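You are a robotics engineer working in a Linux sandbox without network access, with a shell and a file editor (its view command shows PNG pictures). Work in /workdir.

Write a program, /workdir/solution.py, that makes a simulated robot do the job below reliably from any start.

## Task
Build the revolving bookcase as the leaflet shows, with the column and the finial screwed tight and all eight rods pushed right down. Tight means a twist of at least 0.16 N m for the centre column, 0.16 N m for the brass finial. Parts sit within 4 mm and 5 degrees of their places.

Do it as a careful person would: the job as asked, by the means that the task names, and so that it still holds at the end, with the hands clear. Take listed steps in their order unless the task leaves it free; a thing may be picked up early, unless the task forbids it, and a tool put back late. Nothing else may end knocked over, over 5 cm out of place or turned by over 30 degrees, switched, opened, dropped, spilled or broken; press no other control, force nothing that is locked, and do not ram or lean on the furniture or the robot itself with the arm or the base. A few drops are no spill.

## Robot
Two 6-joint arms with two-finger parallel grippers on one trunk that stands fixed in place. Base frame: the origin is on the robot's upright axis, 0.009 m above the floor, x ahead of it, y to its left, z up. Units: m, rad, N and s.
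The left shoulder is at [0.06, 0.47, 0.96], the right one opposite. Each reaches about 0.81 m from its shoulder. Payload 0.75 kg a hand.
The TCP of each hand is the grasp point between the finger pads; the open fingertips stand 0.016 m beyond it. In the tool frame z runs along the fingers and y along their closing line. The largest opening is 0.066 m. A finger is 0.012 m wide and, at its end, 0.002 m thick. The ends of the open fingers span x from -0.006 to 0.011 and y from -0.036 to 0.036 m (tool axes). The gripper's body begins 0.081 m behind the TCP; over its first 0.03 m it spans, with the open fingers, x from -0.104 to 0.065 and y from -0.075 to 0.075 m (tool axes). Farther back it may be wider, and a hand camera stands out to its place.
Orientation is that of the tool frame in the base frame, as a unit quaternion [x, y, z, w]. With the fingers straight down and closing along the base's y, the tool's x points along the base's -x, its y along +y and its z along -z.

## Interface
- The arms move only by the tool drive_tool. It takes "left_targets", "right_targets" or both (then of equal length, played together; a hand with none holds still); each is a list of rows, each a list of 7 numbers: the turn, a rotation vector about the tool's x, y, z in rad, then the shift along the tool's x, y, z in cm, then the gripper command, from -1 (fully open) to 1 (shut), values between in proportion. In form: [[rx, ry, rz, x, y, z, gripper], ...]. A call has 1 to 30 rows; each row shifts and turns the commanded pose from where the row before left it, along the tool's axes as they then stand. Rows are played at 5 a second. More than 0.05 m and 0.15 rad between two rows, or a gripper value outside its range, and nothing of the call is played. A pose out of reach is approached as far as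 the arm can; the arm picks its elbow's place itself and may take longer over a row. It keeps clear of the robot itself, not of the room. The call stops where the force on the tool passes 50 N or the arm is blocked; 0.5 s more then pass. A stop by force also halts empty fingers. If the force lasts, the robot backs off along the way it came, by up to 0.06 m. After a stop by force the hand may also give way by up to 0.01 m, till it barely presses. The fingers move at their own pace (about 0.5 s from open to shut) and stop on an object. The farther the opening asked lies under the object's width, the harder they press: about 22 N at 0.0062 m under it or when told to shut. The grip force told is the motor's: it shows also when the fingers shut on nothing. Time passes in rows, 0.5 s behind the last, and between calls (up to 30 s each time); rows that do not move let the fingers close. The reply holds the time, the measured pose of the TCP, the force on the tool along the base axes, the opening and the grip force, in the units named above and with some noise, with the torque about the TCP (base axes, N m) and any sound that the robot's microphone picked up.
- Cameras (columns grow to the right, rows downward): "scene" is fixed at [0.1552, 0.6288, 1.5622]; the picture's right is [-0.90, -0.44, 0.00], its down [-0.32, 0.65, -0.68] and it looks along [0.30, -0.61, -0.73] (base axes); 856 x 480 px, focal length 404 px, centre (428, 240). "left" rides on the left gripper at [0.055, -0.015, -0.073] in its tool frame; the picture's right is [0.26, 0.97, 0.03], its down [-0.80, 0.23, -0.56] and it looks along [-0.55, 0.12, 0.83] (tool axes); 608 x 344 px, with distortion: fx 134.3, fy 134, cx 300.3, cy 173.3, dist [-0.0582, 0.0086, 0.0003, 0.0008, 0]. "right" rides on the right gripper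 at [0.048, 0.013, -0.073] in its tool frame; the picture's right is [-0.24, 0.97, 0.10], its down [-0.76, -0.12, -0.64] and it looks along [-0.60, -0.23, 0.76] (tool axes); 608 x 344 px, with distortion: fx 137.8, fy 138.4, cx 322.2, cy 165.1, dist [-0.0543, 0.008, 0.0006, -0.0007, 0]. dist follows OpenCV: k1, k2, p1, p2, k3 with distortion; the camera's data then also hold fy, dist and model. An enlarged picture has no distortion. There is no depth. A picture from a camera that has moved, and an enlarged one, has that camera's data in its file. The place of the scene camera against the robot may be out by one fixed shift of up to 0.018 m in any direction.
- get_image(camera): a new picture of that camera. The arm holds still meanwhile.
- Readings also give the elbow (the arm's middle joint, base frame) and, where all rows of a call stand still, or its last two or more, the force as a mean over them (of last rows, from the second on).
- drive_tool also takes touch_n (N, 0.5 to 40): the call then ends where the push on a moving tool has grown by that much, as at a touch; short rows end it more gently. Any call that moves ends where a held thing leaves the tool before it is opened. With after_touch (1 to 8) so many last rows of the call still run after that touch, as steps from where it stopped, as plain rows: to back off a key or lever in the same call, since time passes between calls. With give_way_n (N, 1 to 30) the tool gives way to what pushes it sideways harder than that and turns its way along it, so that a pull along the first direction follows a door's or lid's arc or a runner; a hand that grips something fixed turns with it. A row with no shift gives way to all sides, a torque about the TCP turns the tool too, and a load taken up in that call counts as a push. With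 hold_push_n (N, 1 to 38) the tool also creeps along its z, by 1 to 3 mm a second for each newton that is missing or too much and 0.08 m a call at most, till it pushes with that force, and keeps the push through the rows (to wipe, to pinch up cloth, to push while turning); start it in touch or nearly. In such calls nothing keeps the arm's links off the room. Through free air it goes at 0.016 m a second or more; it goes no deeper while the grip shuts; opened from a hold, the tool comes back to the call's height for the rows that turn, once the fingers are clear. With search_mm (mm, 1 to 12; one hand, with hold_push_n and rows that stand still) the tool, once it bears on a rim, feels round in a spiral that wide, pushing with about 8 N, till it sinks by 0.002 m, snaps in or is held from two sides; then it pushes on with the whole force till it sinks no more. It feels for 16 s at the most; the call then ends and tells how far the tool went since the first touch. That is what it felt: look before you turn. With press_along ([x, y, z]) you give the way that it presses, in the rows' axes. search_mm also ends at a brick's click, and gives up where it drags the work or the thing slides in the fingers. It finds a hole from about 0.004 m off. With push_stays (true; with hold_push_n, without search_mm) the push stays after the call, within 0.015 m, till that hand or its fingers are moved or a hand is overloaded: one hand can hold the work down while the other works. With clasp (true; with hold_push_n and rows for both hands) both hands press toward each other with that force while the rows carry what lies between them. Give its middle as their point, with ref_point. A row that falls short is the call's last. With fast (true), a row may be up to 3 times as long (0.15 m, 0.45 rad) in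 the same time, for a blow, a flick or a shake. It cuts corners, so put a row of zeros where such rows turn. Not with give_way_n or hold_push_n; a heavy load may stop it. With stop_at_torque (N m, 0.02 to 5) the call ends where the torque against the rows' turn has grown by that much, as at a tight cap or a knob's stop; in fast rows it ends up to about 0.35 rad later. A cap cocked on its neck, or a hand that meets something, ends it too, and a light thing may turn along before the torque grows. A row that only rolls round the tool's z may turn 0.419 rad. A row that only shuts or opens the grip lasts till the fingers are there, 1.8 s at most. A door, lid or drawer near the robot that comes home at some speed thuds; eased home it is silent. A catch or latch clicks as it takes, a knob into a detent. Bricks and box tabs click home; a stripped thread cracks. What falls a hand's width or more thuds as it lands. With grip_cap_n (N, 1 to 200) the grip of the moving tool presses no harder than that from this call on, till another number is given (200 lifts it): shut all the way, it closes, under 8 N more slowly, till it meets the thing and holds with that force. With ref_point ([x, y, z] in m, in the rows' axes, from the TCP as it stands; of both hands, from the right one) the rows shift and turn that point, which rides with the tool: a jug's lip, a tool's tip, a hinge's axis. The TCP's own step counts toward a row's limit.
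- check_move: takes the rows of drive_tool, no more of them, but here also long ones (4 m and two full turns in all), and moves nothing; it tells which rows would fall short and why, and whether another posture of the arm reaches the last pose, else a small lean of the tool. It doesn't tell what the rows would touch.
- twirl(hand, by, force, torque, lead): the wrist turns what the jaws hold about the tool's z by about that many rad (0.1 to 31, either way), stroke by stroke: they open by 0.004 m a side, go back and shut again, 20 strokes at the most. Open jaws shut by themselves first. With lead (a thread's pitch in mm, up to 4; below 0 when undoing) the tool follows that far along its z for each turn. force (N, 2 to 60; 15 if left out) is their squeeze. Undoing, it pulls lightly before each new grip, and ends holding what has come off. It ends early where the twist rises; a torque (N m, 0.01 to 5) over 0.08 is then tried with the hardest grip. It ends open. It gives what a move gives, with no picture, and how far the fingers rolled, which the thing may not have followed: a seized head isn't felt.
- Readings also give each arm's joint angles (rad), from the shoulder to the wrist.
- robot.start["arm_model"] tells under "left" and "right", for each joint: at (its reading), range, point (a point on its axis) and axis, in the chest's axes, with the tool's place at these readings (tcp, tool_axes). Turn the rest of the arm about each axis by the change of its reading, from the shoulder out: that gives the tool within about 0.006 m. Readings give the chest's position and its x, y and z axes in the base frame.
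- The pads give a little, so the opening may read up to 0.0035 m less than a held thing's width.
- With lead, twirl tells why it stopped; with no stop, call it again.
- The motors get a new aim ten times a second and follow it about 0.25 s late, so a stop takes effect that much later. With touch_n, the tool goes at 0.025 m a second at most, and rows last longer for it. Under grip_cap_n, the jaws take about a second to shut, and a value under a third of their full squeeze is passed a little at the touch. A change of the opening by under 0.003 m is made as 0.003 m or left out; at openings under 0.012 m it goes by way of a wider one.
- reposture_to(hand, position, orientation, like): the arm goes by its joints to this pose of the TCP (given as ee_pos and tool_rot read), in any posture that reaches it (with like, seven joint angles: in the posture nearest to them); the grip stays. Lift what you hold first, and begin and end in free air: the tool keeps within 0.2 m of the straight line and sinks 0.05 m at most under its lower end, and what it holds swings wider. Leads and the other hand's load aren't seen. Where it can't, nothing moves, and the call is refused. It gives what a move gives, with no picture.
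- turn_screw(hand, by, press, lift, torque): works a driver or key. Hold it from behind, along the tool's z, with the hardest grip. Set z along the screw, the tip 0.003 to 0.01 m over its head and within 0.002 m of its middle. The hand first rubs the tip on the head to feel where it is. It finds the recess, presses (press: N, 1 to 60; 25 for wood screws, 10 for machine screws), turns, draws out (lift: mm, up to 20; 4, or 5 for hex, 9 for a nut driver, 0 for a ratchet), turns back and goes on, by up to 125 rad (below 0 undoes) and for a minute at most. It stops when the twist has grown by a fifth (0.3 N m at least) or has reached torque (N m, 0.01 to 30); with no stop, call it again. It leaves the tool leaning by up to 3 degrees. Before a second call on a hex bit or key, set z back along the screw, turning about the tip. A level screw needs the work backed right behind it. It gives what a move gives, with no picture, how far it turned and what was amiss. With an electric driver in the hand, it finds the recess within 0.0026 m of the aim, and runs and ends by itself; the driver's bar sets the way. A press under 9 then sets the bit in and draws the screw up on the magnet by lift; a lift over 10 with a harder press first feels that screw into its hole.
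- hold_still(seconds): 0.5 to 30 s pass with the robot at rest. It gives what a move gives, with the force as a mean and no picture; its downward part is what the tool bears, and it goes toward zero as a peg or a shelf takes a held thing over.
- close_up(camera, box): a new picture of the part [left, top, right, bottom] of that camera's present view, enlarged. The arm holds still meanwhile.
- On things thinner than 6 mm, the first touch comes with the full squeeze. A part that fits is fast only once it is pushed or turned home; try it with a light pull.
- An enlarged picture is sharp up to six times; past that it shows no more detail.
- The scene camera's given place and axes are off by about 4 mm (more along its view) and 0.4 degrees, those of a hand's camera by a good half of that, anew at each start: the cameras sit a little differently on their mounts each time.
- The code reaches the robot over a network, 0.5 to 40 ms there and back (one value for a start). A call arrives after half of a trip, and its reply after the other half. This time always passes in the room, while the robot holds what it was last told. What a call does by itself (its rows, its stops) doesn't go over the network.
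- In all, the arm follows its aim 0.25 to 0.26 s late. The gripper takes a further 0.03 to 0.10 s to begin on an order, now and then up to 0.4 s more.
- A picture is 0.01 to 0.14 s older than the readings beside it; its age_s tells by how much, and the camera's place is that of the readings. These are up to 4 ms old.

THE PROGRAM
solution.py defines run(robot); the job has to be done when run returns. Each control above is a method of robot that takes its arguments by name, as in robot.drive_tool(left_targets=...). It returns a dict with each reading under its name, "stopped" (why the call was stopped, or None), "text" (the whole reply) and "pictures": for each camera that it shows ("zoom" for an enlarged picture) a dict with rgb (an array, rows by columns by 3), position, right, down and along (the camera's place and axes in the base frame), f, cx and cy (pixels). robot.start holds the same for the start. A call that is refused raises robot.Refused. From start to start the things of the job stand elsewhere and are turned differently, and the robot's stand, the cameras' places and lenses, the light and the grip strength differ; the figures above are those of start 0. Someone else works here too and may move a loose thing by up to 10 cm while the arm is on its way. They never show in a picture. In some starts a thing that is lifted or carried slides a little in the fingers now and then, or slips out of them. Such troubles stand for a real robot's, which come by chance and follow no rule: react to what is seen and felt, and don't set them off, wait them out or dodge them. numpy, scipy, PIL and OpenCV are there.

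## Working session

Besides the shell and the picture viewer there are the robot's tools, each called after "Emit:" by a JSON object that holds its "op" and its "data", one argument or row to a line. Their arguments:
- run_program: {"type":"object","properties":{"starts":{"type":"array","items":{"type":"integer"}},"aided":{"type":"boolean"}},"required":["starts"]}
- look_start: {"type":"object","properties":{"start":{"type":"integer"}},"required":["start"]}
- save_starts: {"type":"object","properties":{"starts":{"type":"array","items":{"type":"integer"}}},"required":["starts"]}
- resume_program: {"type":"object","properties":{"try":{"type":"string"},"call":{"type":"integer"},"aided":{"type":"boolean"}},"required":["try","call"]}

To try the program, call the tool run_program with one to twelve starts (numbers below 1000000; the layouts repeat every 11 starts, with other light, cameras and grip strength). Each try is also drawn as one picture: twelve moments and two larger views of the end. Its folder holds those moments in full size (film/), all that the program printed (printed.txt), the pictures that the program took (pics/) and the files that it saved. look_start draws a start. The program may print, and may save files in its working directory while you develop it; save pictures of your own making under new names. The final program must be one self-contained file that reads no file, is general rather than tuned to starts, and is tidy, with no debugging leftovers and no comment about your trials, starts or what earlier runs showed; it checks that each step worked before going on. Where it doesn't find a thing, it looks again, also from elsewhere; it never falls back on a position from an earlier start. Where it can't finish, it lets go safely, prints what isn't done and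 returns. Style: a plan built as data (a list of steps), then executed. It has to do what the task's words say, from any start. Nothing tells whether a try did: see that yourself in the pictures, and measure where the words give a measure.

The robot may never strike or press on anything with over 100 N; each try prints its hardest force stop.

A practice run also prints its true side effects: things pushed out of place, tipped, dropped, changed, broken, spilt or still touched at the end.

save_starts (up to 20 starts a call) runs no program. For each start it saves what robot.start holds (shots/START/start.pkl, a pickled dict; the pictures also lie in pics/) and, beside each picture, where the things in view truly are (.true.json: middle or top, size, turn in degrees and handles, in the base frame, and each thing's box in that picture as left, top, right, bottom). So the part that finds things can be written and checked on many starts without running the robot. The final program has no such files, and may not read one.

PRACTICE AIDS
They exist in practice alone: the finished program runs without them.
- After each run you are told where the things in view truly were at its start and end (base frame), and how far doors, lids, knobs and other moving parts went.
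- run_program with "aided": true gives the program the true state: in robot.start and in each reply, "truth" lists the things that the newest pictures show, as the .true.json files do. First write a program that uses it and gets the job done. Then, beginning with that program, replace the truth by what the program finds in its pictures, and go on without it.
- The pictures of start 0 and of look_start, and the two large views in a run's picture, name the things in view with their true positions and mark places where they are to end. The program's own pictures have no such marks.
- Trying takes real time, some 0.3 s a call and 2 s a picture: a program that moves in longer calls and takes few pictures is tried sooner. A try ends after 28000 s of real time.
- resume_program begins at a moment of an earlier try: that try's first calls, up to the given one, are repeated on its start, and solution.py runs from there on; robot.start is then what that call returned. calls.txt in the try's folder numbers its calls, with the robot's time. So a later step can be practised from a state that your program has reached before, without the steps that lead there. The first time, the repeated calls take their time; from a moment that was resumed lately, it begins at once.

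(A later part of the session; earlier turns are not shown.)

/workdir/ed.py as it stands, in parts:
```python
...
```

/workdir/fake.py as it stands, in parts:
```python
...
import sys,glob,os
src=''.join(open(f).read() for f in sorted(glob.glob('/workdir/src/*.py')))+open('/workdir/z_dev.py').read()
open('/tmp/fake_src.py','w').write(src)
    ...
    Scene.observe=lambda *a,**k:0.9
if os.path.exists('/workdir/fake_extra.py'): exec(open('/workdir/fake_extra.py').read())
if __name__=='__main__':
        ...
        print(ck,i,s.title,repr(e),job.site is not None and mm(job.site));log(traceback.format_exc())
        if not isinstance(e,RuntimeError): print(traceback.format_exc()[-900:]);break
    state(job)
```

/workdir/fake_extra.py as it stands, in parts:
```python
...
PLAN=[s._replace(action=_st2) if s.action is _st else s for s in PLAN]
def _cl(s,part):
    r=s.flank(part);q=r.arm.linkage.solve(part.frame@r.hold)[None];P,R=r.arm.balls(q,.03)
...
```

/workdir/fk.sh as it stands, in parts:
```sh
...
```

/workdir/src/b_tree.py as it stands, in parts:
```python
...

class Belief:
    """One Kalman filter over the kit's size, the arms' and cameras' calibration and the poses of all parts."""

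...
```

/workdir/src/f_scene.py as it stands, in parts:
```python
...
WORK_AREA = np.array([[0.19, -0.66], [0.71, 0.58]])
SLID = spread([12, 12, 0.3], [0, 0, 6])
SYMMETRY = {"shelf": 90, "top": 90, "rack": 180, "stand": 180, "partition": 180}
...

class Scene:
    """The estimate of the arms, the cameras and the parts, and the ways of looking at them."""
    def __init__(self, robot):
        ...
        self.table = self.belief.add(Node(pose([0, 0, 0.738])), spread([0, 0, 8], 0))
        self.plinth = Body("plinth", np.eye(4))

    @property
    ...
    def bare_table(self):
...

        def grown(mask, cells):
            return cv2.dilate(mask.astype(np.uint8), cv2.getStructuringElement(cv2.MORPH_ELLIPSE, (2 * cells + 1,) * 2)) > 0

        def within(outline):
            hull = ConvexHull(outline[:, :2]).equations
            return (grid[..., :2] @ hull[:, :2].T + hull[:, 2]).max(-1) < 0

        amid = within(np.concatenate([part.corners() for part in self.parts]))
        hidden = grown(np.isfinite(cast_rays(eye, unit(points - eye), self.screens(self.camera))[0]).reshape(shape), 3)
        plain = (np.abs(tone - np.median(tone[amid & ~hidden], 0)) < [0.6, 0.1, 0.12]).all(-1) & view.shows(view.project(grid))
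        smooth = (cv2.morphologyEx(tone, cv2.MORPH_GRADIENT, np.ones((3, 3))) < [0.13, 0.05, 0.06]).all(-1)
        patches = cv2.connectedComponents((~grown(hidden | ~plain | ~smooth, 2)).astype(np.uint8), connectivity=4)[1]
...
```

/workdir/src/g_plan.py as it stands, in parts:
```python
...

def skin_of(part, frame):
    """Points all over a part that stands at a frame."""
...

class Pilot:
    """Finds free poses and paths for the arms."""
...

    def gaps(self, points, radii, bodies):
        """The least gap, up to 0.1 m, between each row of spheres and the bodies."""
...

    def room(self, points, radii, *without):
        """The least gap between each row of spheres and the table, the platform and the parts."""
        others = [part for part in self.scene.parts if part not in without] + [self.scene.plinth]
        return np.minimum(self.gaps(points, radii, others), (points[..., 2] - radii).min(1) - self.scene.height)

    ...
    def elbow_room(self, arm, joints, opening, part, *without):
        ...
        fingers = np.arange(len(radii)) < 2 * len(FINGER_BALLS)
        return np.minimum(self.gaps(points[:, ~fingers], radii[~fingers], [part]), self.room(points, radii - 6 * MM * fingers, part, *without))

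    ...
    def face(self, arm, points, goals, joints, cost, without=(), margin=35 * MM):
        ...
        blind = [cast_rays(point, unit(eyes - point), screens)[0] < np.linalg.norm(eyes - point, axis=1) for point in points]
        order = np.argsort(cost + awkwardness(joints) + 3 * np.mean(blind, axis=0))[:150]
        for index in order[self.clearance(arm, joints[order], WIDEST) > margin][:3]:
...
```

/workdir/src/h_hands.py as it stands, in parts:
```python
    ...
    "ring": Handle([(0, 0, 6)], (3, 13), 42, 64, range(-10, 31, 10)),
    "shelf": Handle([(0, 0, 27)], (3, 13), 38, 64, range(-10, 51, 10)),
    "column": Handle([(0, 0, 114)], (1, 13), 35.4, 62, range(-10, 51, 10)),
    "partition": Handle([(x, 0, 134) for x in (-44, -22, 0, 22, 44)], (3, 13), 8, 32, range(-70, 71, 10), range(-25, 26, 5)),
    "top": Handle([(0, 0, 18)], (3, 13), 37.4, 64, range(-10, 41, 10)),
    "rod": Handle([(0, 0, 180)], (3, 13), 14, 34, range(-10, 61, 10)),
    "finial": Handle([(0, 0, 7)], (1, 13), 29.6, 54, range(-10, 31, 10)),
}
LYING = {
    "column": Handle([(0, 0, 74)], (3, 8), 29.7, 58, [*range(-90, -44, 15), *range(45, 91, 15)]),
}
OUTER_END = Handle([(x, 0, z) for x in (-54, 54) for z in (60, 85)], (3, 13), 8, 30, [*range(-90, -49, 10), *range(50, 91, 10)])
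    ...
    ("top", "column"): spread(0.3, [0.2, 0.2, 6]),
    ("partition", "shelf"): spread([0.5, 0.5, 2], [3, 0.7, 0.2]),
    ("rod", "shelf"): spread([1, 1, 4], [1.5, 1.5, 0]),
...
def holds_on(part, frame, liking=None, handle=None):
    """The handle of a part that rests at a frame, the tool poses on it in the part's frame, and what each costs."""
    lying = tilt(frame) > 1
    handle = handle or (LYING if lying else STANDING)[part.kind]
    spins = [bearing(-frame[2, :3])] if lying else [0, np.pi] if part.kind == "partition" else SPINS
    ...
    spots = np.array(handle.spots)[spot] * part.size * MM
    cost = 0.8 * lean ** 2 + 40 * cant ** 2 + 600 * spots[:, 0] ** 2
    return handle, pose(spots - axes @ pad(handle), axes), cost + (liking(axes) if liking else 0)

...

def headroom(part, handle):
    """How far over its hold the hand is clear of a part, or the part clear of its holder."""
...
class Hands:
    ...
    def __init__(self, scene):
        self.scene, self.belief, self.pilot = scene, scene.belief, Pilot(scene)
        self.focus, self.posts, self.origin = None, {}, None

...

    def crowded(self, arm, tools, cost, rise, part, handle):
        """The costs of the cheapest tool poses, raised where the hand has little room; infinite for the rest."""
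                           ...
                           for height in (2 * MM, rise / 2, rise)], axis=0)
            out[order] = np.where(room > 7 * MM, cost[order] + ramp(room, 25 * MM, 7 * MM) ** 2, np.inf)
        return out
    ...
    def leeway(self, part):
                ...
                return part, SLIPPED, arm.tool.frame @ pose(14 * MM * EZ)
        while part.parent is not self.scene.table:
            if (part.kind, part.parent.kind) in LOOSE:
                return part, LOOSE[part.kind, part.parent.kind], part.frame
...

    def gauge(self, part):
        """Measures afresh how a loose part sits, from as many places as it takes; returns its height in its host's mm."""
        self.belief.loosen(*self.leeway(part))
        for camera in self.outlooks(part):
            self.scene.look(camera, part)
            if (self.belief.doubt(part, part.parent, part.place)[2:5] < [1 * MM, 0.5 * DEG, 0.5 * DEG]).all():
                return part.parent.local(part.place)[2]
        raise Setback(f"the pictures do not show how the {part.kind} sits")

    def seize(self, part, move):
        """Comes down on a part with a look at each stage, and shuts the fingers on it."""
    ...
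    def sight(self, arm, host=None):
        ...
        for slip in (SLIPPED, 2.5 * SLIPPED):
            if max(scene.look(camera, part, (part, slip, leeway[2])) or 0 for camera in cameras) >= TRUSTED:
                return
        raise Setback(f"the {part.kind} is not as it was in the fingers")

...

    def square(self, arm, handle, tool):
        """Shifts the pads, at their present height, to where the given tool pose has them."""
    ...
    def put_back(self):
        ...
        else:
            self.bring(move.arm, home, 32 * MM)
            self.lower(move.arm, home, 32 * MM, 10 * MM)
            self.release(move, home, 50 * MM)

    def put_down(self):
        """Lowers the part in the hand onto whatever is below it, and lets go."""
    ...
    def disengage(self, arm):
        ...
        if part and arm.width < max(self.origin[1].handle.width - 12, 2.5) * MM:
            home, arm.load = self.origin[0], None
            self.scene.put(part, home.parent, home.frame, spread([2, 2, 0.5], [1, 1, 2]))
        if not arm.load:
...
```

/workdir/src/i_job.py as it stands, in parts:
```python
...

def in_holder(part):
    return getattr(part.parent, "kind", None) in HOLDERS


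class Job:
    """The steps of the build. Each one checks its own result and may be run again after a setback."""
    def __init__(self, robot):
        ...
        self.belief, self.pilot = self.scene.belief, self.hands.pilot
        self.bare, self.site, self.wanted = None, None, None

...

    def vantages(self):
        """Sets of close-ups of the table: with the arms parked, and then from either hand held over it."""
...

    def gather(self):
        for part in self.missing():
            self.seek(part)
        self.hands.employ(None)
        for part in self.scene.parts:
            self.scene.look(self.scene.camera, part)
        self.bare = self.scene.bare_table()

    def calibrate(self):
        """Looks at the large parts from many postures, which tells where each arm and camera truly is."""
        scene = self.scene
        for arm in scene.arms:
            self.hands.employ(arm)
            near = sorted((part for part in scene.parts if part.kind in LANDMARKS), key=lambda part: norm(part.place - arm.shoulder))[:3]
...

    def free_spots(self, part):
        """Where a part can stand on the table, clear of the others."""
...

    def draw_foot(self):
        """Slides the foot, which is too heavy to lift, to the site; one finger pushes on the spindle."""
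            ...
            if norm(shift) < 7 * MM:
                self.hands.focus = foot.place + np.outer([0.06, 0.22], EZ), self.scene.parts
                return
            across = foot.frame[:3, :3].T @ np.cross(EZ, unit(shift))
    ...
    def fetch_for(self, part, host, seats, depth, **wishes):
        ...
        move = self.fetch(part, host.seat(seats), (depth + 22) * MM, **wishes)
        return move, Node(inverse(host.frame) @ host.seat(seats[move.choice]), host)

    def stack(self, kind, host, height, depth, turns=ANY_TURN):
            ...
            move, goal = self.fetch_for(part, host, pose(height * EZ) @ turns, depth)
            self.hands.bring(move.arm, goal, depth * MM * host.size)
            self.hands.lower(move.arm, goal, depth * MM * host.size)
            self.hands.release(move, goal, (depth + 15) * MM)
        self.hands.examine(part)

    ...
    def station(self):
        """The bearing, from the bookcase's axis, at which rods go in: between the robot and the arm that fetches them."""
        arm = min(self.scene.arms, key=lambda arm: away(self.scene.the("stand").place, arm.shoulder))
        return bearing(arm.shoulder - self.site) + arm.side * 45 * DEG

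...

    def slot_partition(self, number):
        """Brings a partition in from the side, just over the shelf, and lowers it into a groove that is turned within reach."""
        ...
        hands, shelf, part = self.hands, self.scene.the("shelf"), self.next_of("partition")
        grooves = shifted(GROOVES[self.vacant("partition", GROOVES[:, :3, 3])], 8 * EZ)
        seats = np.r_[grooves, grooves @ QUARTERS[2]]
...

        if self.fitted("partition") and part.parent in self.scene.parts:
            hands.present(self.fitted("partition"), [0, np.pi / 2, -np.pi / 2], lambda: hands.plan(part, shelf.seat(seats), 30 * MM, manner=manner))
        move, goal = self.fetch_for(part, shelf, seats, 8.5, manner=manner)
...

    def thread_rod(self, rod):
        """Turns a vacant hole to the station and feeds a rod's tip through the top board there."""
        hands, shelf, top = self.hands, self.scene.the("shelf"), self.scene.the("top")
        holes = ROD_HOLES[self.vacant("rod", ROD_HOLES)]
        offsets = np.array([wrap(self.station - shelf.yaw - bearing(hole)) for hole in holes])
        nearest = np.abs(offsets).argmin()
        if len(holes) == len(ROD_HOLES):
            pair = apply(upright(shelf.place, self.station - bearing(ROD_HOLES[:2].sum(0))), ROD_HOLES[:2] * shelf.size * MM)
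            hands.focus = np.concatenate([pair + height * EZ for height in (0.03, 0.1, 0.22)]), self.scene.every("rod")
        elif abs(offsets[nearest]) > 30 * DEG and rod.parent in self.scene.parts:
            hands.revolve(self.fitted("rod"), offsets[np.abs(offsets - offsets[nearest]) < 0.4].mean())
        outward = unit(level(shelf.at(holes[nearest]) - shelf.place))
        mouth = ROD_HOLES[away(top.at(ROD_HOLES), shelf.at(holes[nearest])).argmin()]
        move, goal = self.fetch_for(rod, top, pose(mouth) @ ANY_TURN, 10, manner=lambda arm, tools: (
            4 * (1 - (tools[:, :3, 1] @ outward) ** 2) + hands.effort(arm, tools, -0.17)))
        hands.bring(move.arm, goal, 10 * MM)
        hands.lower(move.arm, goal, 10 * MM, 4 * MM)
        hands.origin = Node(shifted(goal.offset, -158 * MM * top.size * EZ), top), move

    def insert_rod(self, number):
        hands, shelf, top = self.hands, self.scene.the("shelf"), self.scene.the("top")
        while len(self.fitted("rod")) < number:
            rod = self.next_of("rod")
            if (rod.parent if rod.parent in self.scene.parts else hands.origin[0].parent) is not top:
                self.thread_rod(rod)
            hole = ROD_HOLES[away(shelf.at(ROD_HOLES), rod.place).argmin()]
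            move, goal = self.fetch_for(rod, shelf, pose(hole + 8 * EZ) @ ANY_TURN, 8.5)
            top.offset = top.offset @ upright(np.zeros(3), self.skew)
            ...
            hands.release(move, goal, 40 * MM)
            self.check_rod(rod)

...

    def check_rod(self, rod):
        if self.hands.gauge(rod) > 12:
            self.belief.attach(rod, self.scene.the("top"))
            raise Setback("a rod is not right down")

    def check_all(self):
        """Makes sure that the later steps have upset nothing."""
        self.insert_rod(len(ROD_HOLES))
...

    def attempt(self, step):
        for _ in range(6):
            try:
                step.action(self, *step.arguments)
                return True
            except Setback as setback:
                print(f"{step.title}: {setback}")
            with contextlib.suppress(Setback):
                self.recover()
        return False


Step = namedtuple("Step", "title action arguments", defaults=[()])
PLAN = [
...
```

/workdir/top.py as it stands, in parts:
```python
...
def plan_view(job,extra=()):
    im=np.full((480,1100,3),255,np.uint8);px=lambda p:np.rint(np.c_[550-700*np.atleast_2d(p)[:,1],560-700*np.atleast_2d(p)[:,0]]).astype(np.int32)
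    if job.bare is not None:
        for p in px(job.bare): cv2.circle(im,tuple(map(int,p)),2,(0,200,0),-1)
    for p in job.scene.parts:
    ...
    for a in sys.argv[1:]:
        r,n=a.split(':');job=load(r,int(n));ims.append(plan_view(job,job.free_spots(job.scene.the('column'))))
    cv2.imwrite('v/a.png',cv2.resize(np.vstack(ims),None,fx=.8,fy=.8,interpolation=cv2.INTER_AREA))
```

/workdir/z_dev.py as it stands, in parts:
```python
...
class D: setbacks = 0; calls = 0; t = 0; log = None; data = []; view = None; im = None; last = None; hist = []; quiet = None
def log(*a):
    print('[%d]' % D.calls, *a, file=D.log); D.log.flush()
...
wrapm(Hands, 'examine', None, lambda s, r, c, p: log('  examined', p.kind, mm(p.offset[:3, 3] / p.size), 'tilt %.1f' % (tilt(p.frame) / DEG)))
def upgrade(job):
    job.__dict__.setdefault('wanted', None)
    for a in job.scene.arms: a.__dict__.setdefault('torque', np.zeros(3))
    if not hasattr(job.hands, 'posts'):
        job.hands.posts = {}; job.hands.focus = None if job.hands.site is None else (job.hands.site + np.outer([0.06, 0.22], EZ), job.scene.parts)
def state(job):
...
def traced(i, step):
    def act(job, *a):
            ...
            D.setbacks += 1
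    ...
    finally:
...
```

```bash
cd /workdir && cat > e3.py <<'E'
from ed import *
sub('f_scene','SLID = spread(','''FINE_GRID = np.stack(np.meshgrid(np.arange(0.17, 0.72, 0.004), np.arange(-0.8, 0.8, 0.004), [0]), -1)[:, :, 0]
SLID = spread(''')
sub('f_scene','''class Scene:''','''def grown(mask, cells):
    return cv2.dilate(mask.astype(np.uint8), cv2.getStructuringElement(cv2.MORPH_ELLIPSE, (2 * cells + 1,) * 2)) > 0


def within(outline):
    """The cells of the fine grid that lie among some points."""
    hull = ConvexHull(outline[:, :2]).equations
    return (FINE_GRID[..., :2] @ hull[:, :2].T + hull[:, 2]).max(-1) < 0


class Scene:''')
sub('f_scene','''        self.plinth = Body("plinth", np.eye(4))
''','''        self.plinth, self.mapped = Body("plinth"), np.zeros(FINE_GRID.shape[:2], bool)
''')
method('f_scene','bare_table','''
    def map_table(self, camera):
        """Maps what a camera shows of the plain and unbroken surface on which the parts lie."""
        grid, eye = FINE_GRID + self.height * EZ, camera.place
        view = self.view(camera, grid.reshape(-1, 3)[::37])
        tone = np.stack(tones(cv2.GaussianBlur(view.sample(view.project(grid)), (0, 0), 0.8)), -1)
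        amid, shown = within(np.concatenate([part.corners() for part in self.parts])), view.shows(view.project(grid))
        hidden = grown(np.isfinite(cast_rays(eye, unit(grid - eye).reshape(-1, 3), self.screens(camera))[0]).reshape(amid.shape), 3)
        if not (amid & shown & ~hidden).any():
            return
        plain = (np.abs(tone - np.median(tone[amid & shown & ~hidden], 0)) < [0.6, 0.1, 0.12]).all(-1) & shown
        smooth = (cv2.morphologyEx(tone, cv2.MORPH_GRADIENT, np.ones((3, 3))) < [0.13, 0.05, 0.06]).all(-1)
        patches = cv2.connectedComponents((~grown(hidden | ~plain | ~smooth, 2)).astype(np.uint8), connectivity=4)[1]
        wide = np.isin(patches, patches[~grown(patches == 0, 9)])
        surface = grown(np.isin(patches, patches[~grown(~amid, 5) | grown(amid, 14) & wide]) & (patches > 0), 2)
        self.mapped |= within(grid[surface | amid]) & (surface | amid | plain & ~hidden | grown(hidden, 2) & grown(amid, 8))

    def free_stops(self, part, stance):
        """Frames, 2 cm apart, at which a part can rest in a stance on the mapped table, clear of the others."""
        points, gap = skin_of(part, stance), (15 if part.kind in ("shelf", "top") else 37) * MM
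        shadow = cv2.fillConvexPoly(np.zeros((101, 101), np.uint8), cv2.convexHull(np.int32(50.5 + points[:, :2] / 0.004)), 1)
        inside = cv2.erode(np.uint8(~grown(~self.mapped, 3)), shadow, borderValue=0) & (FINE_GRID[..., 0] + points[:, 0].min() - gap > 0.19)
        spots = FINE_GRID[::5, ::5][inside[::5, ::5] > 0] + self.height * EZ
        return shifted(stance, spots[gaps(spots[:, None] + points, 0, [other for other in self.parts if other is not part]) > gap])
''')
# gaps and skin_of move to the tree file
s=open('src/g_plan.py').read()
a=s.index('def skin_of');b=s.index('class Pilot');skin=s[a:b];s=s[:a]+s[b:]
a=s.index('    def gaps(');b=s.index('    def room(');g=s[a:b];s=s[:a]+s[b:]
s=s.replace('self.gaps(','gaps(')
open('src/g_plan.py','w').write(s)
g=''.join(l[4:] if l.strip() else l for l in g.splitlines(True)).replace('gaps(self, ','gaps(')
sub('b_tree','class Belief:',skin+g+'\nclass Belief:')
method('g_plan','watch','''
    def watch(self, arm, points, without, berth):
        """Stands back by a berth on the arm's own side, with the points in sight of both its camera and the scene camera."""
        middle = points.mean(0)
        goals, joints = self.gaze_poses(arm, middle, (0.32, 0.56), (0.6, 1.45))
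        aside = arm.side * (goals[:, 1, 3] - middle[1])
        around = np.concatenate([points + 0.06 * heading(angle) for angle in (0, 2, 4)])
        cost = 2 * self.hiding(arm, joints, around) + 40 * np.maximum(berth - aside, 0) + away(goals[:, :3, 3], middle) + 2 * goals[:, 2, 3]
        self.face(arm, points, goals, joints, cost, without, 50 * MM)

    def overlook(self, arm, spot):
        goals, joints = self.gaze_poses(arm, spot, (0.36, 0.46), (0, 0.8))
        self.face(arm, spot[None], goals, joints, -10 * goals[:, 2, 3])
''')
sub('g_plan','3 * np.mean(blind, axis=0)','6 * np.mean(blind, axis=0)')
# ---- hands
sub('h_hands','''    "shelf": Handle([(0, 0, 27)]''','''    "shelf": Handle([(0, 0, 25)]''')
sub('h_hands','''    "top": Handle([(0, 0, 18)]''','''    "top": Handle([(0, 0, 17)]''')
sub('h_hands','''(3, 13), 14, 34, range(-10, 61, 10))''','''(3, 13), 14, 34, range(-30, 61, 10))''')
sub('h_hands','''LYING = {
    "column": Handle([(0, 0, 74)], (3, 8), 29.7, 58, [*range(-90, -44, 15), *range(45, 91, 15)]),
}''','''ACROSS = [side * lean for side in (1, -1) for lean in (45, 50, 60, 75, 90)]
LYING = {
    "ring": Handle([(0, 0, 8)], (3, 11), 42, 64, ACROSS),
    "column": Handle([(0, 0, 74)], (3, 8), 29.7, 58, ACROSS),
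    "rod": Handle([(0, 0, 179)], (3, 12.5), 14, 30, ACROSS),
    "finial": Handle([(0, 0, 9)], (3, 11), 29.6, 54, ACROSS),
}''')
sub('h_hands','''    lying = tilt(frame) > 1
''','''    lying = tilt(frame) > 1 and part.kind in LYING
''')
sub('h_hands','''    cost = 0.8 * lean ** 2 + 40 * cant ** 2 + 600 * spots[:, 0] ** 2
''','''    cost = 0.8 * lean ** 2 + 30 * cant ** 2 + 10 * (axes[:, :, 1] @ frame[2, :3]) ** 2 + 600 * spots[:, 0] ** 2
''')
sub('h_hands','self.focus, self.posts, self.origin = None, {}, None','self.focus, self.posts, self.origin, self.lost = None, {}, None, None')
sub('h_hands','''        while part.parent is not self.scene.table:
''','''        if in_holder(part):
            return part.parent, 0.25 * SLID, part.parent.frame
        while part.parent is not self.scene.table:
''')
sub('i_job','''def in_holder(part):
    return getattr(part.parent, "kind", None) in HOLDERS


''','')
sub('h_hands','''def headroom(''','''def in_holder(part):
    return getattr(part.parent, "kind", None) in HOLDERS


def headroom(''')
method('h_hands','gauge','''
    def gauge(self, part):
        """Measures afresh how a loose part sits, from as many places as it takes."""
        self.belief.loosen(*self.leeway(part))
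        for camera in self.outlooks(part):
            self.scene.look(camera, part, self.leeway(part))
            if self.belief.doubt(part, part.parent, part.at(STANDING[part.kind].spots).mean(0))[:3].max() < 1.5 * MM:
                return
        raise Setback(f"the pictures do not show how the {part.kind} sits")
''')
sub('h_hands','spread([0.5, 0.5, 2], [3, 0.7, 0.2])','spread([0.5, 0.5, 2], [3, 0.4, 0.2])')
sub('h_hands','''            if max(scene.look(camera, part, (part, slip, leeway[2])) or 0 for camera in cameras) >= TRUSTED:
                return
''','''            shares = {scene.look(camera, part, (part, slip, leeway[2])) for camera in cameras} - {None}
            if not shares or max(shares) >= TRUSTED:
                return
''')
sub('h_hands','''        else:
            self.bring(move.arm, home, 32 * MM)
            self.lower(move.arm, home, 32 * MM, 10 * MM)
            self.release(move, home, 50 * MM)
''','''        else:
            self.seat(move, home, 32 * MM, 10 * MM)
''')
sub('h_hands','''    def square(self''','''    def seat(self, move, goal, depth, slack=2.5 * MM):
        self.bring(move.arm, goal, depth)
        self.lower(move.arm, goal, depth, slack)
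        self.release(move, goal, depth + 15 * MM)

    def square(self''')
sub('h_hands','''            home, arm.load = self.origin[0], None
''','''            home, arm.load, self.lost = self.origin[0], None, part.place
''')
# ---- job
sub('i_job','self.bare, self.site, self.wanted = None, None, None','self.site, self.wanted, self.berth = None, None, None')
method('i_job','vantages','''
    def find_loose(self, part, tiles):
        """As find, for a known part that may have fallen or been knocked over."""
        fit = self.scene.search(part, tiles, [part], fallen=True)
        with contextlib.suppress(Setback):
            if fit:
                self.scene.put(part, self.scene.table, fit.found.frame, spread(8, 4), pose(fit.found.ball()[0]))
                self.scene.observe(fit.view, part)
                self.hands.gauge(part)
                return True
        return False

    def nearest_arm(self, place):
        return min(self.scene.arms, key=lambda arm: away(place, arm.shoulder))

    def lookouts(self, spots):
        """The camera of a hand that is held over each of some spots of the table in turn, and that spot."""
        for spot in (np.r_[spot[:2], self.scene.height] for spot in spots):
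            arm = self.nearest_arm(spot)
            with contextlib.suppress(Setback):
                self.hands.employ(arm)
                self.pilot.overlook(arm, spot)
                yield arm.camera, spot

    def vantages(self, *likely):
        """Sets of close-ups of the likely spots and then of the whole table: with the arms parked, and from over it."""
        scene = self.scene
        self.hands.employ(None)
        for spot in likely:
            yield scene.tiles(scene.camera, spot[:2] + [[-0.13], [0.13]])
        for spots in (likely, [(0.42, side * out) for out in (0.1, 0.4) for side in (1, -1)]):
            for camera, spot in self.lookouts(spots):
                yield scene.tiles(camera, spot[:2] + [[-0.25], [0.25]])
            yield scene.tiles(scene.camera)
''')
method('i_job','seek','''
    def seek(self, part, *likely):
        find = self.find_loose if part in self.scene.parts and part.kind in TUMBLES else self.find
        if not any(find(part, tiles) for tiles in self.vantages(*likely)):
            raise Setback(f"the {part.kind} is nowhere to be seen")
''')
method('i_job','gather','''
    def gather(self):
        """Finds the parts that were hidden, and where the table has room."""
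        scene = self.scene
        for part in self.missing():
            self.seek(part)
        for camera, _ in self.lookouts([(0.42, -0.42), (0.42, 0.42)]):
            scene.map_table(camera)
        self.hands.employ(None)
        for part in scene.parts:
            scene.look(scene.camera, part)
        scene.map_table(scene.camera)
''')
s=open('src/i_job.py').read()
a=s.index('    def free_spots(');b=s.index('    def draw_foot(')
s=s[:a]+'''    def fetch(self, part, goals, rise, liking=None, relays=2, **wishes):
        """Takes a part in a way that gets it to one of the goals, if need be after so many relays."""
        self.wanted, self.berth = part, None
        for arm in self.scene.arms:
            if arm.load:
                move = arm.load is part and self.hands.regoal(arm, goals, rise, liking)
                if move:
                    return move
                self.hands.put_back()
        move = self.hands.plan(part, goals, rise, liking, **wishes)
        if move is None and relays and len(goals) and part.parent is self.scene.table:
            self.relay(part, goals, rise, liking, relays)
            move = self.hands.plan(part, goals, rise, liking, **wishes)
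        if move is None:
            raise Setback(f"the {part.kind} is out of reach")
        self.hands.take(part, move)
        return move

    def relay(self, part, goals, rise, liking, relays):
        """Stands a part where an arm can take it on to the goals. A relay before that one leaves it lying as it is."""
        axes = np.eye(3) if relays > 1 or tilt(part.frame) < 1 else swing(part.axis, unit(level(part.axis))) @ part.frame[:3, :3]
        stops = np.concatenate([self.scene.free_stops(part, stance) for stance in ANY_TURN[::2] @ stance_of(part, axes)])
        stops = stops[::1 + len(stops) // 3000]
        onward = self.hands.onward(part, stops, goals[::1 + len(goals) // 200], rise, liking) if len(stops) else 0
        move = self.fetch(part, stops, 80 * MM, relays=relays - 1, extra=onward)
        self.hands.set_down(move, stops[move.choice])

    def stow(self, part, holder, turns):
        """Puts a stray partition or rod back in its holder, from which it can be taken the right way."""
        slots = np.array(HOLDERS[holder.kind][1])
        slots = slots[self.vacant(holder, part.kind, slots[:, :3, 3])]
        depth = holder.outline[:, 2].max() - slots[0, 2, 3]
        move, goal = self.fetch_for(part, holder, (slots[:, None] @ turns).reshape(-1, 4, 4), depth, relays=1)
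        self.hands.seat(move, goal, depth * MM, 10 * MM)

    def make_room(self):
        """Stands aside what is in the bookcase's way. What is screwed on goes to the arm that has more room for it."""
        scene, size = self.scene, self.belief.size
        spots = scene.free_stops(scene.the("column"), np.eye(4))[:, :3, 3]
        arm = max(scene.arms, key=lambda arm: (away(spots, arm.shoulder) < 0.45).sum())
        self.site = site = self.choose_site(arm)

        def leeway(points, kind):
            track = from_stretch(points, scene.the("foot").place, site) - 0.081 * size
            return np.minimum(track, away(points, site) - SWEEP * size - 0.025) if kind in SCREWED else track

        for kind in ("shelf", "column", "finial", "ring"):
            part = scene.the(kind)
            stranded = kind in SCREWED and away(part.place, arm.shoulder) > 0.55
            if leeway(skin_of(part, part.frame), kind).min() < 0.012 or stranded or tilt(part.frame) > 1 or part.parent is not scene.table:
                stance = upright(np.zeros(3), part.yaw)
                spots = scene.free_stops(part, stance)[:, :3, 3]
                reach = np.min([away(spots, one.shoulder) for one in ([arm] if kind in SCREWED else scene.arms)], axis=0)
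                spots = spots[(leeway(spots[:, None] + skin_of(part, stance), kind).min(1) > 0.025) & (reach < 0.53) & (reach > 0.26)]
                goals = (pose(spots)[:, None] @ (ANY_TURN if kind in SMALL_PARTS else stance)).reshape(-1, 4, 4)
                move = self.fetch(part, goals, 80 * MM, extra=2 * away(goals[:, :3, 3], part.place))
                self.hands.set_down(move, goals[move.choice])

'''+s[b:]
open('src/i_job.py','w').write(s)
sub('i_job','''        return move, Node(inverse(host.frame) @ host.seat(seats[move.choice]), host)
''','''        self.berth = Node(inverse(host.frame) @ host.seat(seats[move.choice]), host)
        return move, self.berth
''')
sub('i_job','''            self.hands.bring(move.arm, goal, depth * MM * host.size)
            self.hands.lower(move.arm, goal, depth * MM * host.size)
            self.hands.release(move, goal, (depth + 15) * MM)
''','''            self.hands.seat(move, goal, depth * MM * host.size)
''')
sub('i_job','''        arm = min(self.scene.arms, key=lambda arm: away(self.scene.the("stand").place, arm.shoulder))
''','''        arm = self.nearest_arm(self.scene.the("stand").place)
''')
sub('i_job','np.outer([0.06, 0.22], EZ), self.scene.parts\n','np.outer([0.06, 0.22], EZ), self.scene.parts, 0.3\n')
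method('i_job','vacant','''
    def vacant(self, host, kind, places):
        """Which of the places in a host hold no part of that kind."""
        there = [part.place for part in self.scene.every(kind) if part.parent is host]
        return np.array([all(away(place, other) > 12 * MM for other in there) for place in host.at(places)])
''')
sub('i_job','self.vacant("partition", GROOVES','self.vacant(shelf, "partition", GROOVES')
sub('i_job','self.vacant("rod", ROD_HOLES)','self.vacant(shelf, "rod", ROD_HOLES)')
sub('i_job','''        if self.fitted("partition") and part.parent in self.scene.parts:
''','''        if self.astray(part):
            self.stow(part, self.scene.the("rack"), QUARTERS[::2])
        if self.fitted("partition") and in_holder(part):
''')
sub('i_job','''    def slot_partition(''','''    def astray(self, part):
        """Whether a part lies about, or is in the hand after it did."""
        return self.scene.table in (part.parent, part.parent not in self.scene.parts and self.hands.origin[0].parent)

    def slot_partition(''')
method('i_job','thread_rod','''
    def thread_rod(self, rod):
        """Turns a vacant hole to the station and feeds a rod's tip through the top board there."""
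        hands, shelf, top = self.hands, self.scene.the("shelf"), self.scene.the("top")
        holes = ROD_HOLES[self.vacant(shelf, "rod", ROD_HOLES)]
        offsets = np.array([wrap(self.station - shelf.yaw - bearing(hole)) for hole in holes])
        nearest = np.abs(offsets).argmin()
        if len(holes) == len(ROD_HOLES):
            pair = apply(upright(shelf.place, self.station - bearing(ROD_HOLES[:2].sum(0))), 0.95 * ROD_HOLES[:2] * shelf.size * MM)
            hands.focus = np.concatenate([pair + height * EZ for height in (0.03, 0.1, 0.22)]), self.scene.every("rod"), 0.23
        elif abs(offsets[nearest]) > 30 * DEG and in_holder(rod):
            hands.revolve(self.fitted("rod"), offsets[np.abs(offsets - offsets[nearest]) < 0.4].mean())
        outward = unit(level(shelf.at(holes[nearest]) - shelf.place))
        mouth = ROD_HOLES[away(top.at(ROD_HOLES), shelf.at(holes[nearest])).argmin()]

        def manner(arm, tools):
            overhang = np.abs(top.local((tools @ arm.mount)[:, :3, 3])[:, :2]).max(1)
            return 4 * (1 - (tools[:, :3, 1] @ outward) ** 2) + 1.5 * ramp(overhang, 130, 110) + hands.effort(arm, tools, -0.17)

        move, goal = self.fetch_for(rod, top, pose(mouth) @ ANY_TURN, 10, manner=manner)
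        self.berth = Node(shifted(goal.offset, -162 * MM * top.size * EZ), top)
        hands.bring(move.arm, goal, 10 * MM)
        hands.lower(move.arm, goal, 10 * MM, 4 * MM)
        hands.origin = self.berth, move
''')
sub('i_job','''            rod = self.next_of("rod")
            if (rod.parent if rod.parent in self.scene.parts else hands.origin[0].parent) is not top:
''','''            rod = self.next_of("rod")
            if self.host_of(rod) is self.scene.table:
                self.stow(rod, self.scene.the("stand"), ANY_TURN)
            if self.host_of(rod) is not top:
''')
method('i_job','astray','''
    def host_of(self, part):
        """What a part rests on, or was taken from."""
        return self.hands.origin[0].parent if any(arm.load is part for arm in self.scene.arms) else part.parent
''')
sub('i_job','if self.astray(part):','if self.host_of(part) is self.scene.table:')
method('i_job','check_rod','''
    def check_rod(self, rod):
        self.hands.gauge(rod)
        if rod.parent.local(rod.place)[2] > 12:
            self.belief.attach(rod, self.scene.the("top"))
            raise Setback("a rod is not right down")
''')
method('i_job','recover','''
    def trace(self, part, place):
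        """Finds a part that left the fingers at a place: back where it came from, where it was to go, or lying about."""
        for seat in (self.hands.origin[0], self.berth):
            if seat and seat.parent is not self.scene.table and away(seat.place, place) < 20 * MM:
                self.scene.put(part, seat.parent, seat.frame, spread([1.5, 1.5, 3], 2))
                if any((self.scene.look(camera, part) or 0) > 0.7 for camera in self.hands.outlooks(part)):
                    return
        self.seek(part, place)

    def recover(self):
        """Frees the hand after a setback, and finds the wanted part again unless that is still held."""
        scene, hands, part = self.scene, self.hands, self.wanted
        for arm in scene.arms:
            if arm.name not in hands.posts:
                hands.disengage(arm)
            if hands.focus:
                hands.review(arm)
        if hands.lost is not None:
            self.trace(part, hands.lost)
            hands.lost = None
        elif part and (in_holder(part) or part.parent is scene.table):
            loose = part.parent if in_holder(part) else part
            try:
                hands.confirm(loose)
            except Setback:
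                self.seek(loose, loose.place)
''')
method('i_job','attempt','''
    def attempt(self, step):
        """Runs a step, again and again while anything goes wrong; tells whether it got done."""
        for count in range(8):
            try:
                if count:
                    self.recover()
                step.action(self, *step.arguments)
                return True
            except Exception as trouble:
                print(f"{step.title}: {trouble}")
        return False
''')
method('h_hands','regoal','''
    def regoal(self, arm, goals, rise, liking):
        """The move that takes the part in the hand, as it is now held, to the nearest goal within reach; else None."""
        move, tools = self.origin[1], tool_for(arm.load, goals)
        cost = self.effort(arm, tools, rise) + 5 * np.linalg.norm(tools - arm.tool.frame, axis=(1, 2))
        cost = self.crowded(arm, tools, cost + (liking(move.hold[None, :3, :3]) if liking else 0), rise, arm.load, move.handle, 0)
        return move._replace(choice=cost.argmin()) if np.isfinite(cost).any() else None
''')
sub('h_hands','def crowded(self, arm, tools, cost, rise, part, handle):','def crowded(self, arm, tools, cost, rise, part, handle, least=7 * MM):')
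sub('h_hands','np.where(room > 7 * MM, cost[order] + ramp(room, 25 * MM, 7 * MM) ** 2, np.inf)','np.where(room > least, cost[order] + ramp(room, 25 * MM, least) ** 2, np.inf)')
E
python3 e3.py; grep -n "elbow_room" src/*.py
```

```text
src/g_plan.py:35:    def elbow_room(self, arm, joints, opening, part, *without):
src/h_hands.py:97:            room = np.min([self.pilot.elbow_room(arm, arm.linkage.solve(shifted(tools[order], height * EZ)), handle.opening * MM, part)
```

```bash
cd /workdir && cat > e4.py <<'E'
from ed import *
method('h_hands','regoal','''
    def regoal(self, arm, goals, rise, liking):
        """The move that takes the part in the hand, as it is now held, to the nearest goal within reach; else None."""
        move, tools = self.origin[1], tool_for(arm.load, goals)
        cost = self.effort(arm, tools, rise) + 5 * np.linalg.norm(tools - arm.tool.frame, axis=(1, 2))
        cost += liking(move.hold[None, :3, :3]) if liking else 0
        return move._replace(choice=cost.argmin()) if np.isfinite(cost).any() else None
''')
sub('h_hands','def crowded(self, arm, tools, cost, rise, part, handle, least=7 * MM):','def crowded(self, arm, tools, cost, rise, part, handle):')
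sub('h_hands','np.where(room > least, cost[order] + ramp(room, 25 * MM, least) ** 2, np.inf)','np.where(room > 7 * MM, cost[order] + ramp(room, 25 * MM, 7 * MM) ** 2, np.inf)')
sub('g_plan','def elbow_room(self, arm, joints, opening, part, *without):','def elbow_room(self, arm, joints, opening, part):')
sub('g_plan','fingers, part, *without))','fingers, part))')
sub('i_job','if move is None and relays and len(goals)','if move is None and relays > (tilt(part.frame) < 1) and len(goals)')
sub('i_job','if relays > 1 or tilt(part.frame) < 1 else','if relays > 1 else')
sub('i_job','depth, relays=1)','depth, relays=int(part.kind in LYING))')
s=open('z_dev.py').read()
s=s.replace("raise RuntimeError(str(e))\n            raise\n","raise Abort(str(e))\n            raise\n        except Exception:\n            log('BUG', traceback.format_exc()); checkpoint(i, job); raise\n")
s=s.replace("def log(*a):","class Abort(BaseException): pass\ndef log(*a):")
s=s.replace("    except Exception as e:\n        log(traceback","    except (Exception, Abort) as e:\n        log(traceback")
s=s.replace("def state(job):","""    job.__dict__.setdefault('berth', None); job.hands.__dict__.setdefault('lost', None)
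    if job.hands.focus and len(job.hands.focus) == 2: job.hands.focus += (0.3,)
    if not hasattr(job.scene, 'mapped'):
        m = np.zeros(FINE_GRID.shape[:2], bool)
        if job.bare is not None: m[np.rint((job.bare[:, 1] + .8) / .004).astype(int), np.rint((job.bare[:, 0] - .17) / .004).astype(int)] = 1
        job.scene.mapped = grown(m, 8)
def state(job):""")
s+='''_recover = Job.recover
def _rec(job):
    try: _recover(job)
    except Exception as e:
        log('SETBACK in recover' if isinstance(e, Setback) else 'BUG ' + traceback.format_exc(), e, ' <- '.join(f.name for f in traceback.extract_tb(e.__traceback__)[::-1] if f.name != 'g'))
        D.setbacks += 3
        if D.setbacks > STRICT: raise Abort(str(e))
        raise
Job.recover = _rec
def _sk(s, sought, tiles, *a, **k):
    if k.get('fallen'):
        with open('seek%04d.pkl' % D.calls, 'wb') as f: Pk(f).dump((D.job, sought, [(v.k, v.camera.name, v.frame, v.f, c) for v, c in tiles]))
    return time.process_time()
wrapm(Scene, 'search', _sk, lambda s, r, c, *a, **k: k and log(' search cpu %.0f' % (time.process_time() - c)))
wrapm(Job, 'relay', lambda s, part, g, r, l, n: log(' relay', part.kind, n))
wrapm(Job, 'stow', lambda s, part, *a: log(' stow', part.kind))
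'''
open('z_dev.py','w').write(s)
s=open('fake.py').read()
s=s.replace("    except Exception as e:","    except (Exception, Abort) as e:").replace("isinstance(e,RuntimeError)","isinstance(e,Abort)")
open('fake.py','w').write(s)
s=open('fake_extra.py').read()
s=s[:s.index('def _cl(')]
open('fake_extra.py','w').write(s)
s=open('top.py').read()
s=s.replace("""    if job.bare is not None:
        for p in px(job.bare): cv2.circle""","""    upgrade(job)
    if 1:
        for p in px(FINE_GRID[::3,::3][job.scene.mapped[::3,::3]]): cv2.circle""").replace("job.free_spots(job.scene.the('column'))","upgrade(job) or job.scene.free_stops(job.scene.the('column'),np.eye(4))[:,:3,3]").replace(",2,(0,200,0)",",1,(0,200,0)")
open('top.py','w').write(s)
E
python3 e4.py; time ./fk.sh
```

```text
ck/s5/ck0000.pkl ok 813 cpu 23 [340.5  32.  736.5]
ck/s7/ck0000.pkl ok 733 cpu 22 [351.3  40.  738.1]
ck/s8/ck0000.pkl ok 721 cpu 22 [346.4  36.  736.6]
ck/s9/ck0000.pkl ok 739 cpu 24 [341.9  32.  738.3]
ck/s10/ck0000.pkl 3 make room Abort('the shelf is out of reach') [340.1  32.  737.1]
ck/s0/ck0000.pkl ok 736 cpu 23 [338.8  32.  735.8]
ck/s1/ck0000.pkl ok 727 cpu 24 [352.7  40.  738.8]
ck/s2/ck0000.pkl ok 748 cpu 19 [339.2  32.  737.5]
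ck/s3/ck0000.pkl ok 739 cpu 20 [335.8  28.  737.1]
ck/s4/ck0000.pkl ok 719 cpu 27 [338.5  32.  736.8]
real	1m54.483s
user	3m24.045s
sys	0m1.072s
```

```bash
cd /workdir && cat > t12.py <<'E'
from top import *
ims=[]
for s in (10,6):
    job=Upk(open('ck/s%d/'%s+sorted(os.listdir('ck/s%d'%s))[0],'rb')).load()[2];upgrade(job);job.site=np.array([.34,.032,.74])
    p=job.scene.the('shelf');ims.append(plan_view(job,job.scene.free_stops(p,upright(np.zeros(3),p.yaw))[:,:3,3]))
cv2.imwrite('v/a.png',cv2.resize(np.vstack(ims),None,fx=.8,fy=.8,interpolation=cv2.INTER_AREA))
E
python3 t12.py; for s in 0 1 2 3 4 5 7 8 9; do grep -A12 "STEP 14" /tmp/fake/s$s/log.txt | grep -E "travel" | head -1 | sed -E 's/ +/ /g;s/miss.*q//'; grep -A60 "STEP 14" /tmp/fake/s$s/log.txt | grep "take rod" | head -2| sed -E 's/ +/ /g'; done
```

```text
[341] travel left [ 97.6 231.5 1136.3]  [-112. -45. 124. 40. 73. -71.] cpu 0.0
[339] take rod [ 522.1 -356. 741.5] right 0.26 dir [ 24. -24. -94.] [ -1.2 1.2 184.9]
[369] take rod [ 532.7 -402.5 741.5] right 0.23 dir [ -0. -50. -87.] [ 0. 3.9 184.4]
[348] travel left [ 123.5 254.9 1153.8]  [-79. -53. 123. 6. 64. 19.] cpu 0.0
[346] take rod [ 558.4 -280.6 745.1] right 0.39 dir [ 25. -43. -87.] [ -2. 3.4 200.4]
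[377] take rod [ 560.8 -228.5 745.1] right 0.39 dir [ 25. -43. -87.] [ -2. 3.4 200.4]
[370] travel left [ 147.6 258.2 1138.8]  [-66. -54. 127. -2. 59. 3.] cpu 0.0
[368] take rod [ 543.1 -449.4 743.3] right 0.25 dir [ 13. -48. -87.] [ -1. 3.8 184.9]
[399] take rod [208.6 48.1 779.6] left 0.73 dir [ 17. 4. -98.] [ -5. -1.3 184.4]
[342] travel left [ 161.9 231.5 1106.2]  [-53. -42. 124. -21. 64. 22.] cpu 0.0
[341] take rod [ 546.8 -402.3 742.7] right 0.17 dir [ 17. -30. -94.] [ -0.8 1.4 181.5]
[370] take rod [ 539.6 -356.1 742.7] right 0.27 dir [ 13. -48. -87.] [ -1. 3.8 181. ]
[323] travel left [ 216.4 239. 1118.6]  [-35. -35. 120. -33. 69. 41.] cpu 0.0
[322] take rod [ 524.6 -356.2 742.6] right 0.21 dir [ 17. -30. -94.] [ -0.8 1.4 184.6]
[351] take rod [ 526.9 -308.6 742.6] right 0.24 dir [ 25. -43. -87.] [ -2. 3.4 184.2]
[414] travel left [ 114.8 245.5 1140.8]  [-99. -52. 127. 30. 65. -25.] cpu 0.0
[412] take rod [ 550.6 -432.2 742.3] right 0.17 dir [ 17. -30. -94.] [ -0.8 1.4 186.9]
[443] take rod [ 555.6 -384.2 742.3] right 0.26 dir [ 13. -48. -87.] [ -1. 3.8 186.4]
[356] travel left [ 101. 266.5 1144.8]  [-118. -54. 128. 43. 78. -59.] cpu 0.0
[354] take rod [ 520.8 -375.5 744.3] right 0.37 dir [ 13. -48. -87.] [ -1. 3.8 198.8]
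[386] take rod [ 528.5 -324.4 744.3] right 0.37 dir [ 17. -30. -94.] [ -0.8 1.4 199.3]
[336] travel left [ 147.8 251.7 1126.5]  [-59. -48. 124. -11. 65. 10.] cpu 0.0
[334] take rod [ 527.1 -377.7 742.6] right 0.28 dir [ 13. -48. -87.] [ -1. 3.8 193.2]
[364] take rod [ 516.1 -328.8 742.6] right 0.44 dir [ 13. -48. -87.] [ -1. 3.8 193.2]
[346] travel left [ 142.5 230.6 1126.3]  [-67. -47. 126. -6. 57. -1.] cpu 0.0
[345] take rod [ 539.4 -336.4 744.2] right 0.26 dir [ 13. -48. -87.] [ -1. 3.8 188. ]
[374] take rod [ 540.7 -287.8 744.2] right 0.28 dir [ 25. -43. -87.] [ -2. 3.4 188. ]Traceback (most recent call last):
  File "/workdir/t12.py", line 4, in <module>
    job=Upk(open('ck/s%d/'%s+sorted(os.listdir('ck/s%d'%s))[0],'rb')).load()[2];upgrade(job);job.site=np.array([.34,.032,.74])
        ~~~~~~~~~~~~~~~~~~~~~~~~~~~~~~~~~~~~~~~~~~~~~~~~~~~~~~~~~~~~~~~~~~^^
_pickle.UnpicklingError: invalid load key, '['.
```

View /workdir/v/a.png

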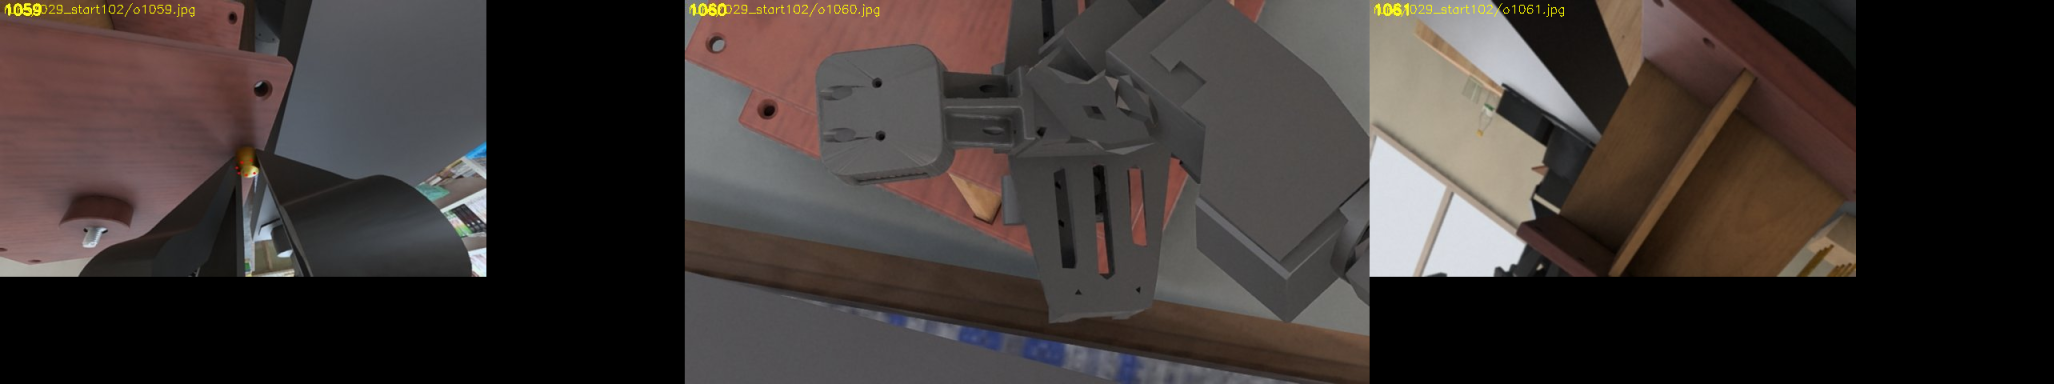

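```bash
cd /workdir && cat > t12.py <<'E'
from top import *
ims=[]
for f in ('ck/s10/ck0000.pkl','runs/029_start105/ck0130.pkl'):
    job=Upk(open(f,'rb')).load()[2];upgrade(job);job.site=np.array([.34,.032,.74])
    p=job.scene.the('shelf');ims.append(plan_view(job,job.scene.free_stops(p,upright(np.zeros(3),p.yaw))[:,:3,3]))
cv2.imwrite('v/a.png',cv2.resize(np.vstack(ims),None,fx=.8,fy=.8,interpolation=cv2.INTER_AREA))
E
python3 t12.py; timeout 500 python3 fake.py runs/029_start105/ck0130.pkl; grep -E "relay|take|STEP" /tmp/fake/029_start105/log.txt | head -16
```

```text
runs/029_start105/ck0130.pkl ok 928 cpu 30 [340.2  32.  738.1]
[130] STEP 3 make room t 0 cpu 0
[130]  relay column 2
[130]  relay column 1
[130]  take column [321.2  99.5 755.2] left 3.24 dir [100.   0.  -0.] [-8.  -0.  68.2]
[148]  take column [369.2 670.9 755.2] left 1.37 dir [ 87.   0. -50.] [-8.4 -0.  72.6]
[165]  take column [310.  660.  738.1] left 0.93 dir [   0.    0. -100.] [ -0.9  -0.5 122.8]
[181]  take finial [258.7  63.5 738.1] left 1.71 dir [ -9.  15. -98.] [ 1.6 -2.8 19.4]
[196]  take ring [334.6  49.4 738.1] left 1.56 dir [   0.    0. -100.] [ 1.5 -2.6 18.8]
[210] STEP 4 foot within reach t 190 cpu 7
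[210]  take foot [504.7  48.5 738.1] left 0.29 dir [ -0. -34. -94.] [ 0.   0.2 52.5]
[225] STEP 5 ring on the spindle t 224 cpu 7
[225]  take ring [330.  160.  738.1] left 0.89 dir [   0.    0. -100.] [ 1.5 -2.6 18.8]
[252] STEP 6 shelf on the spindle t 281 cpu 8
[252]  take shelf [321.7 386.5 738.1] left 0.06 dir [-15.   9. -98.] [ 4.5 -2.6 36.4]
[278] STEP 7 column screwed tight t 336 cpu 8
[278]  take column [370.  560.  738.1] left 0.0 dir [   0.    0. -100.] [ -0.9  -0.5 122.8]
```

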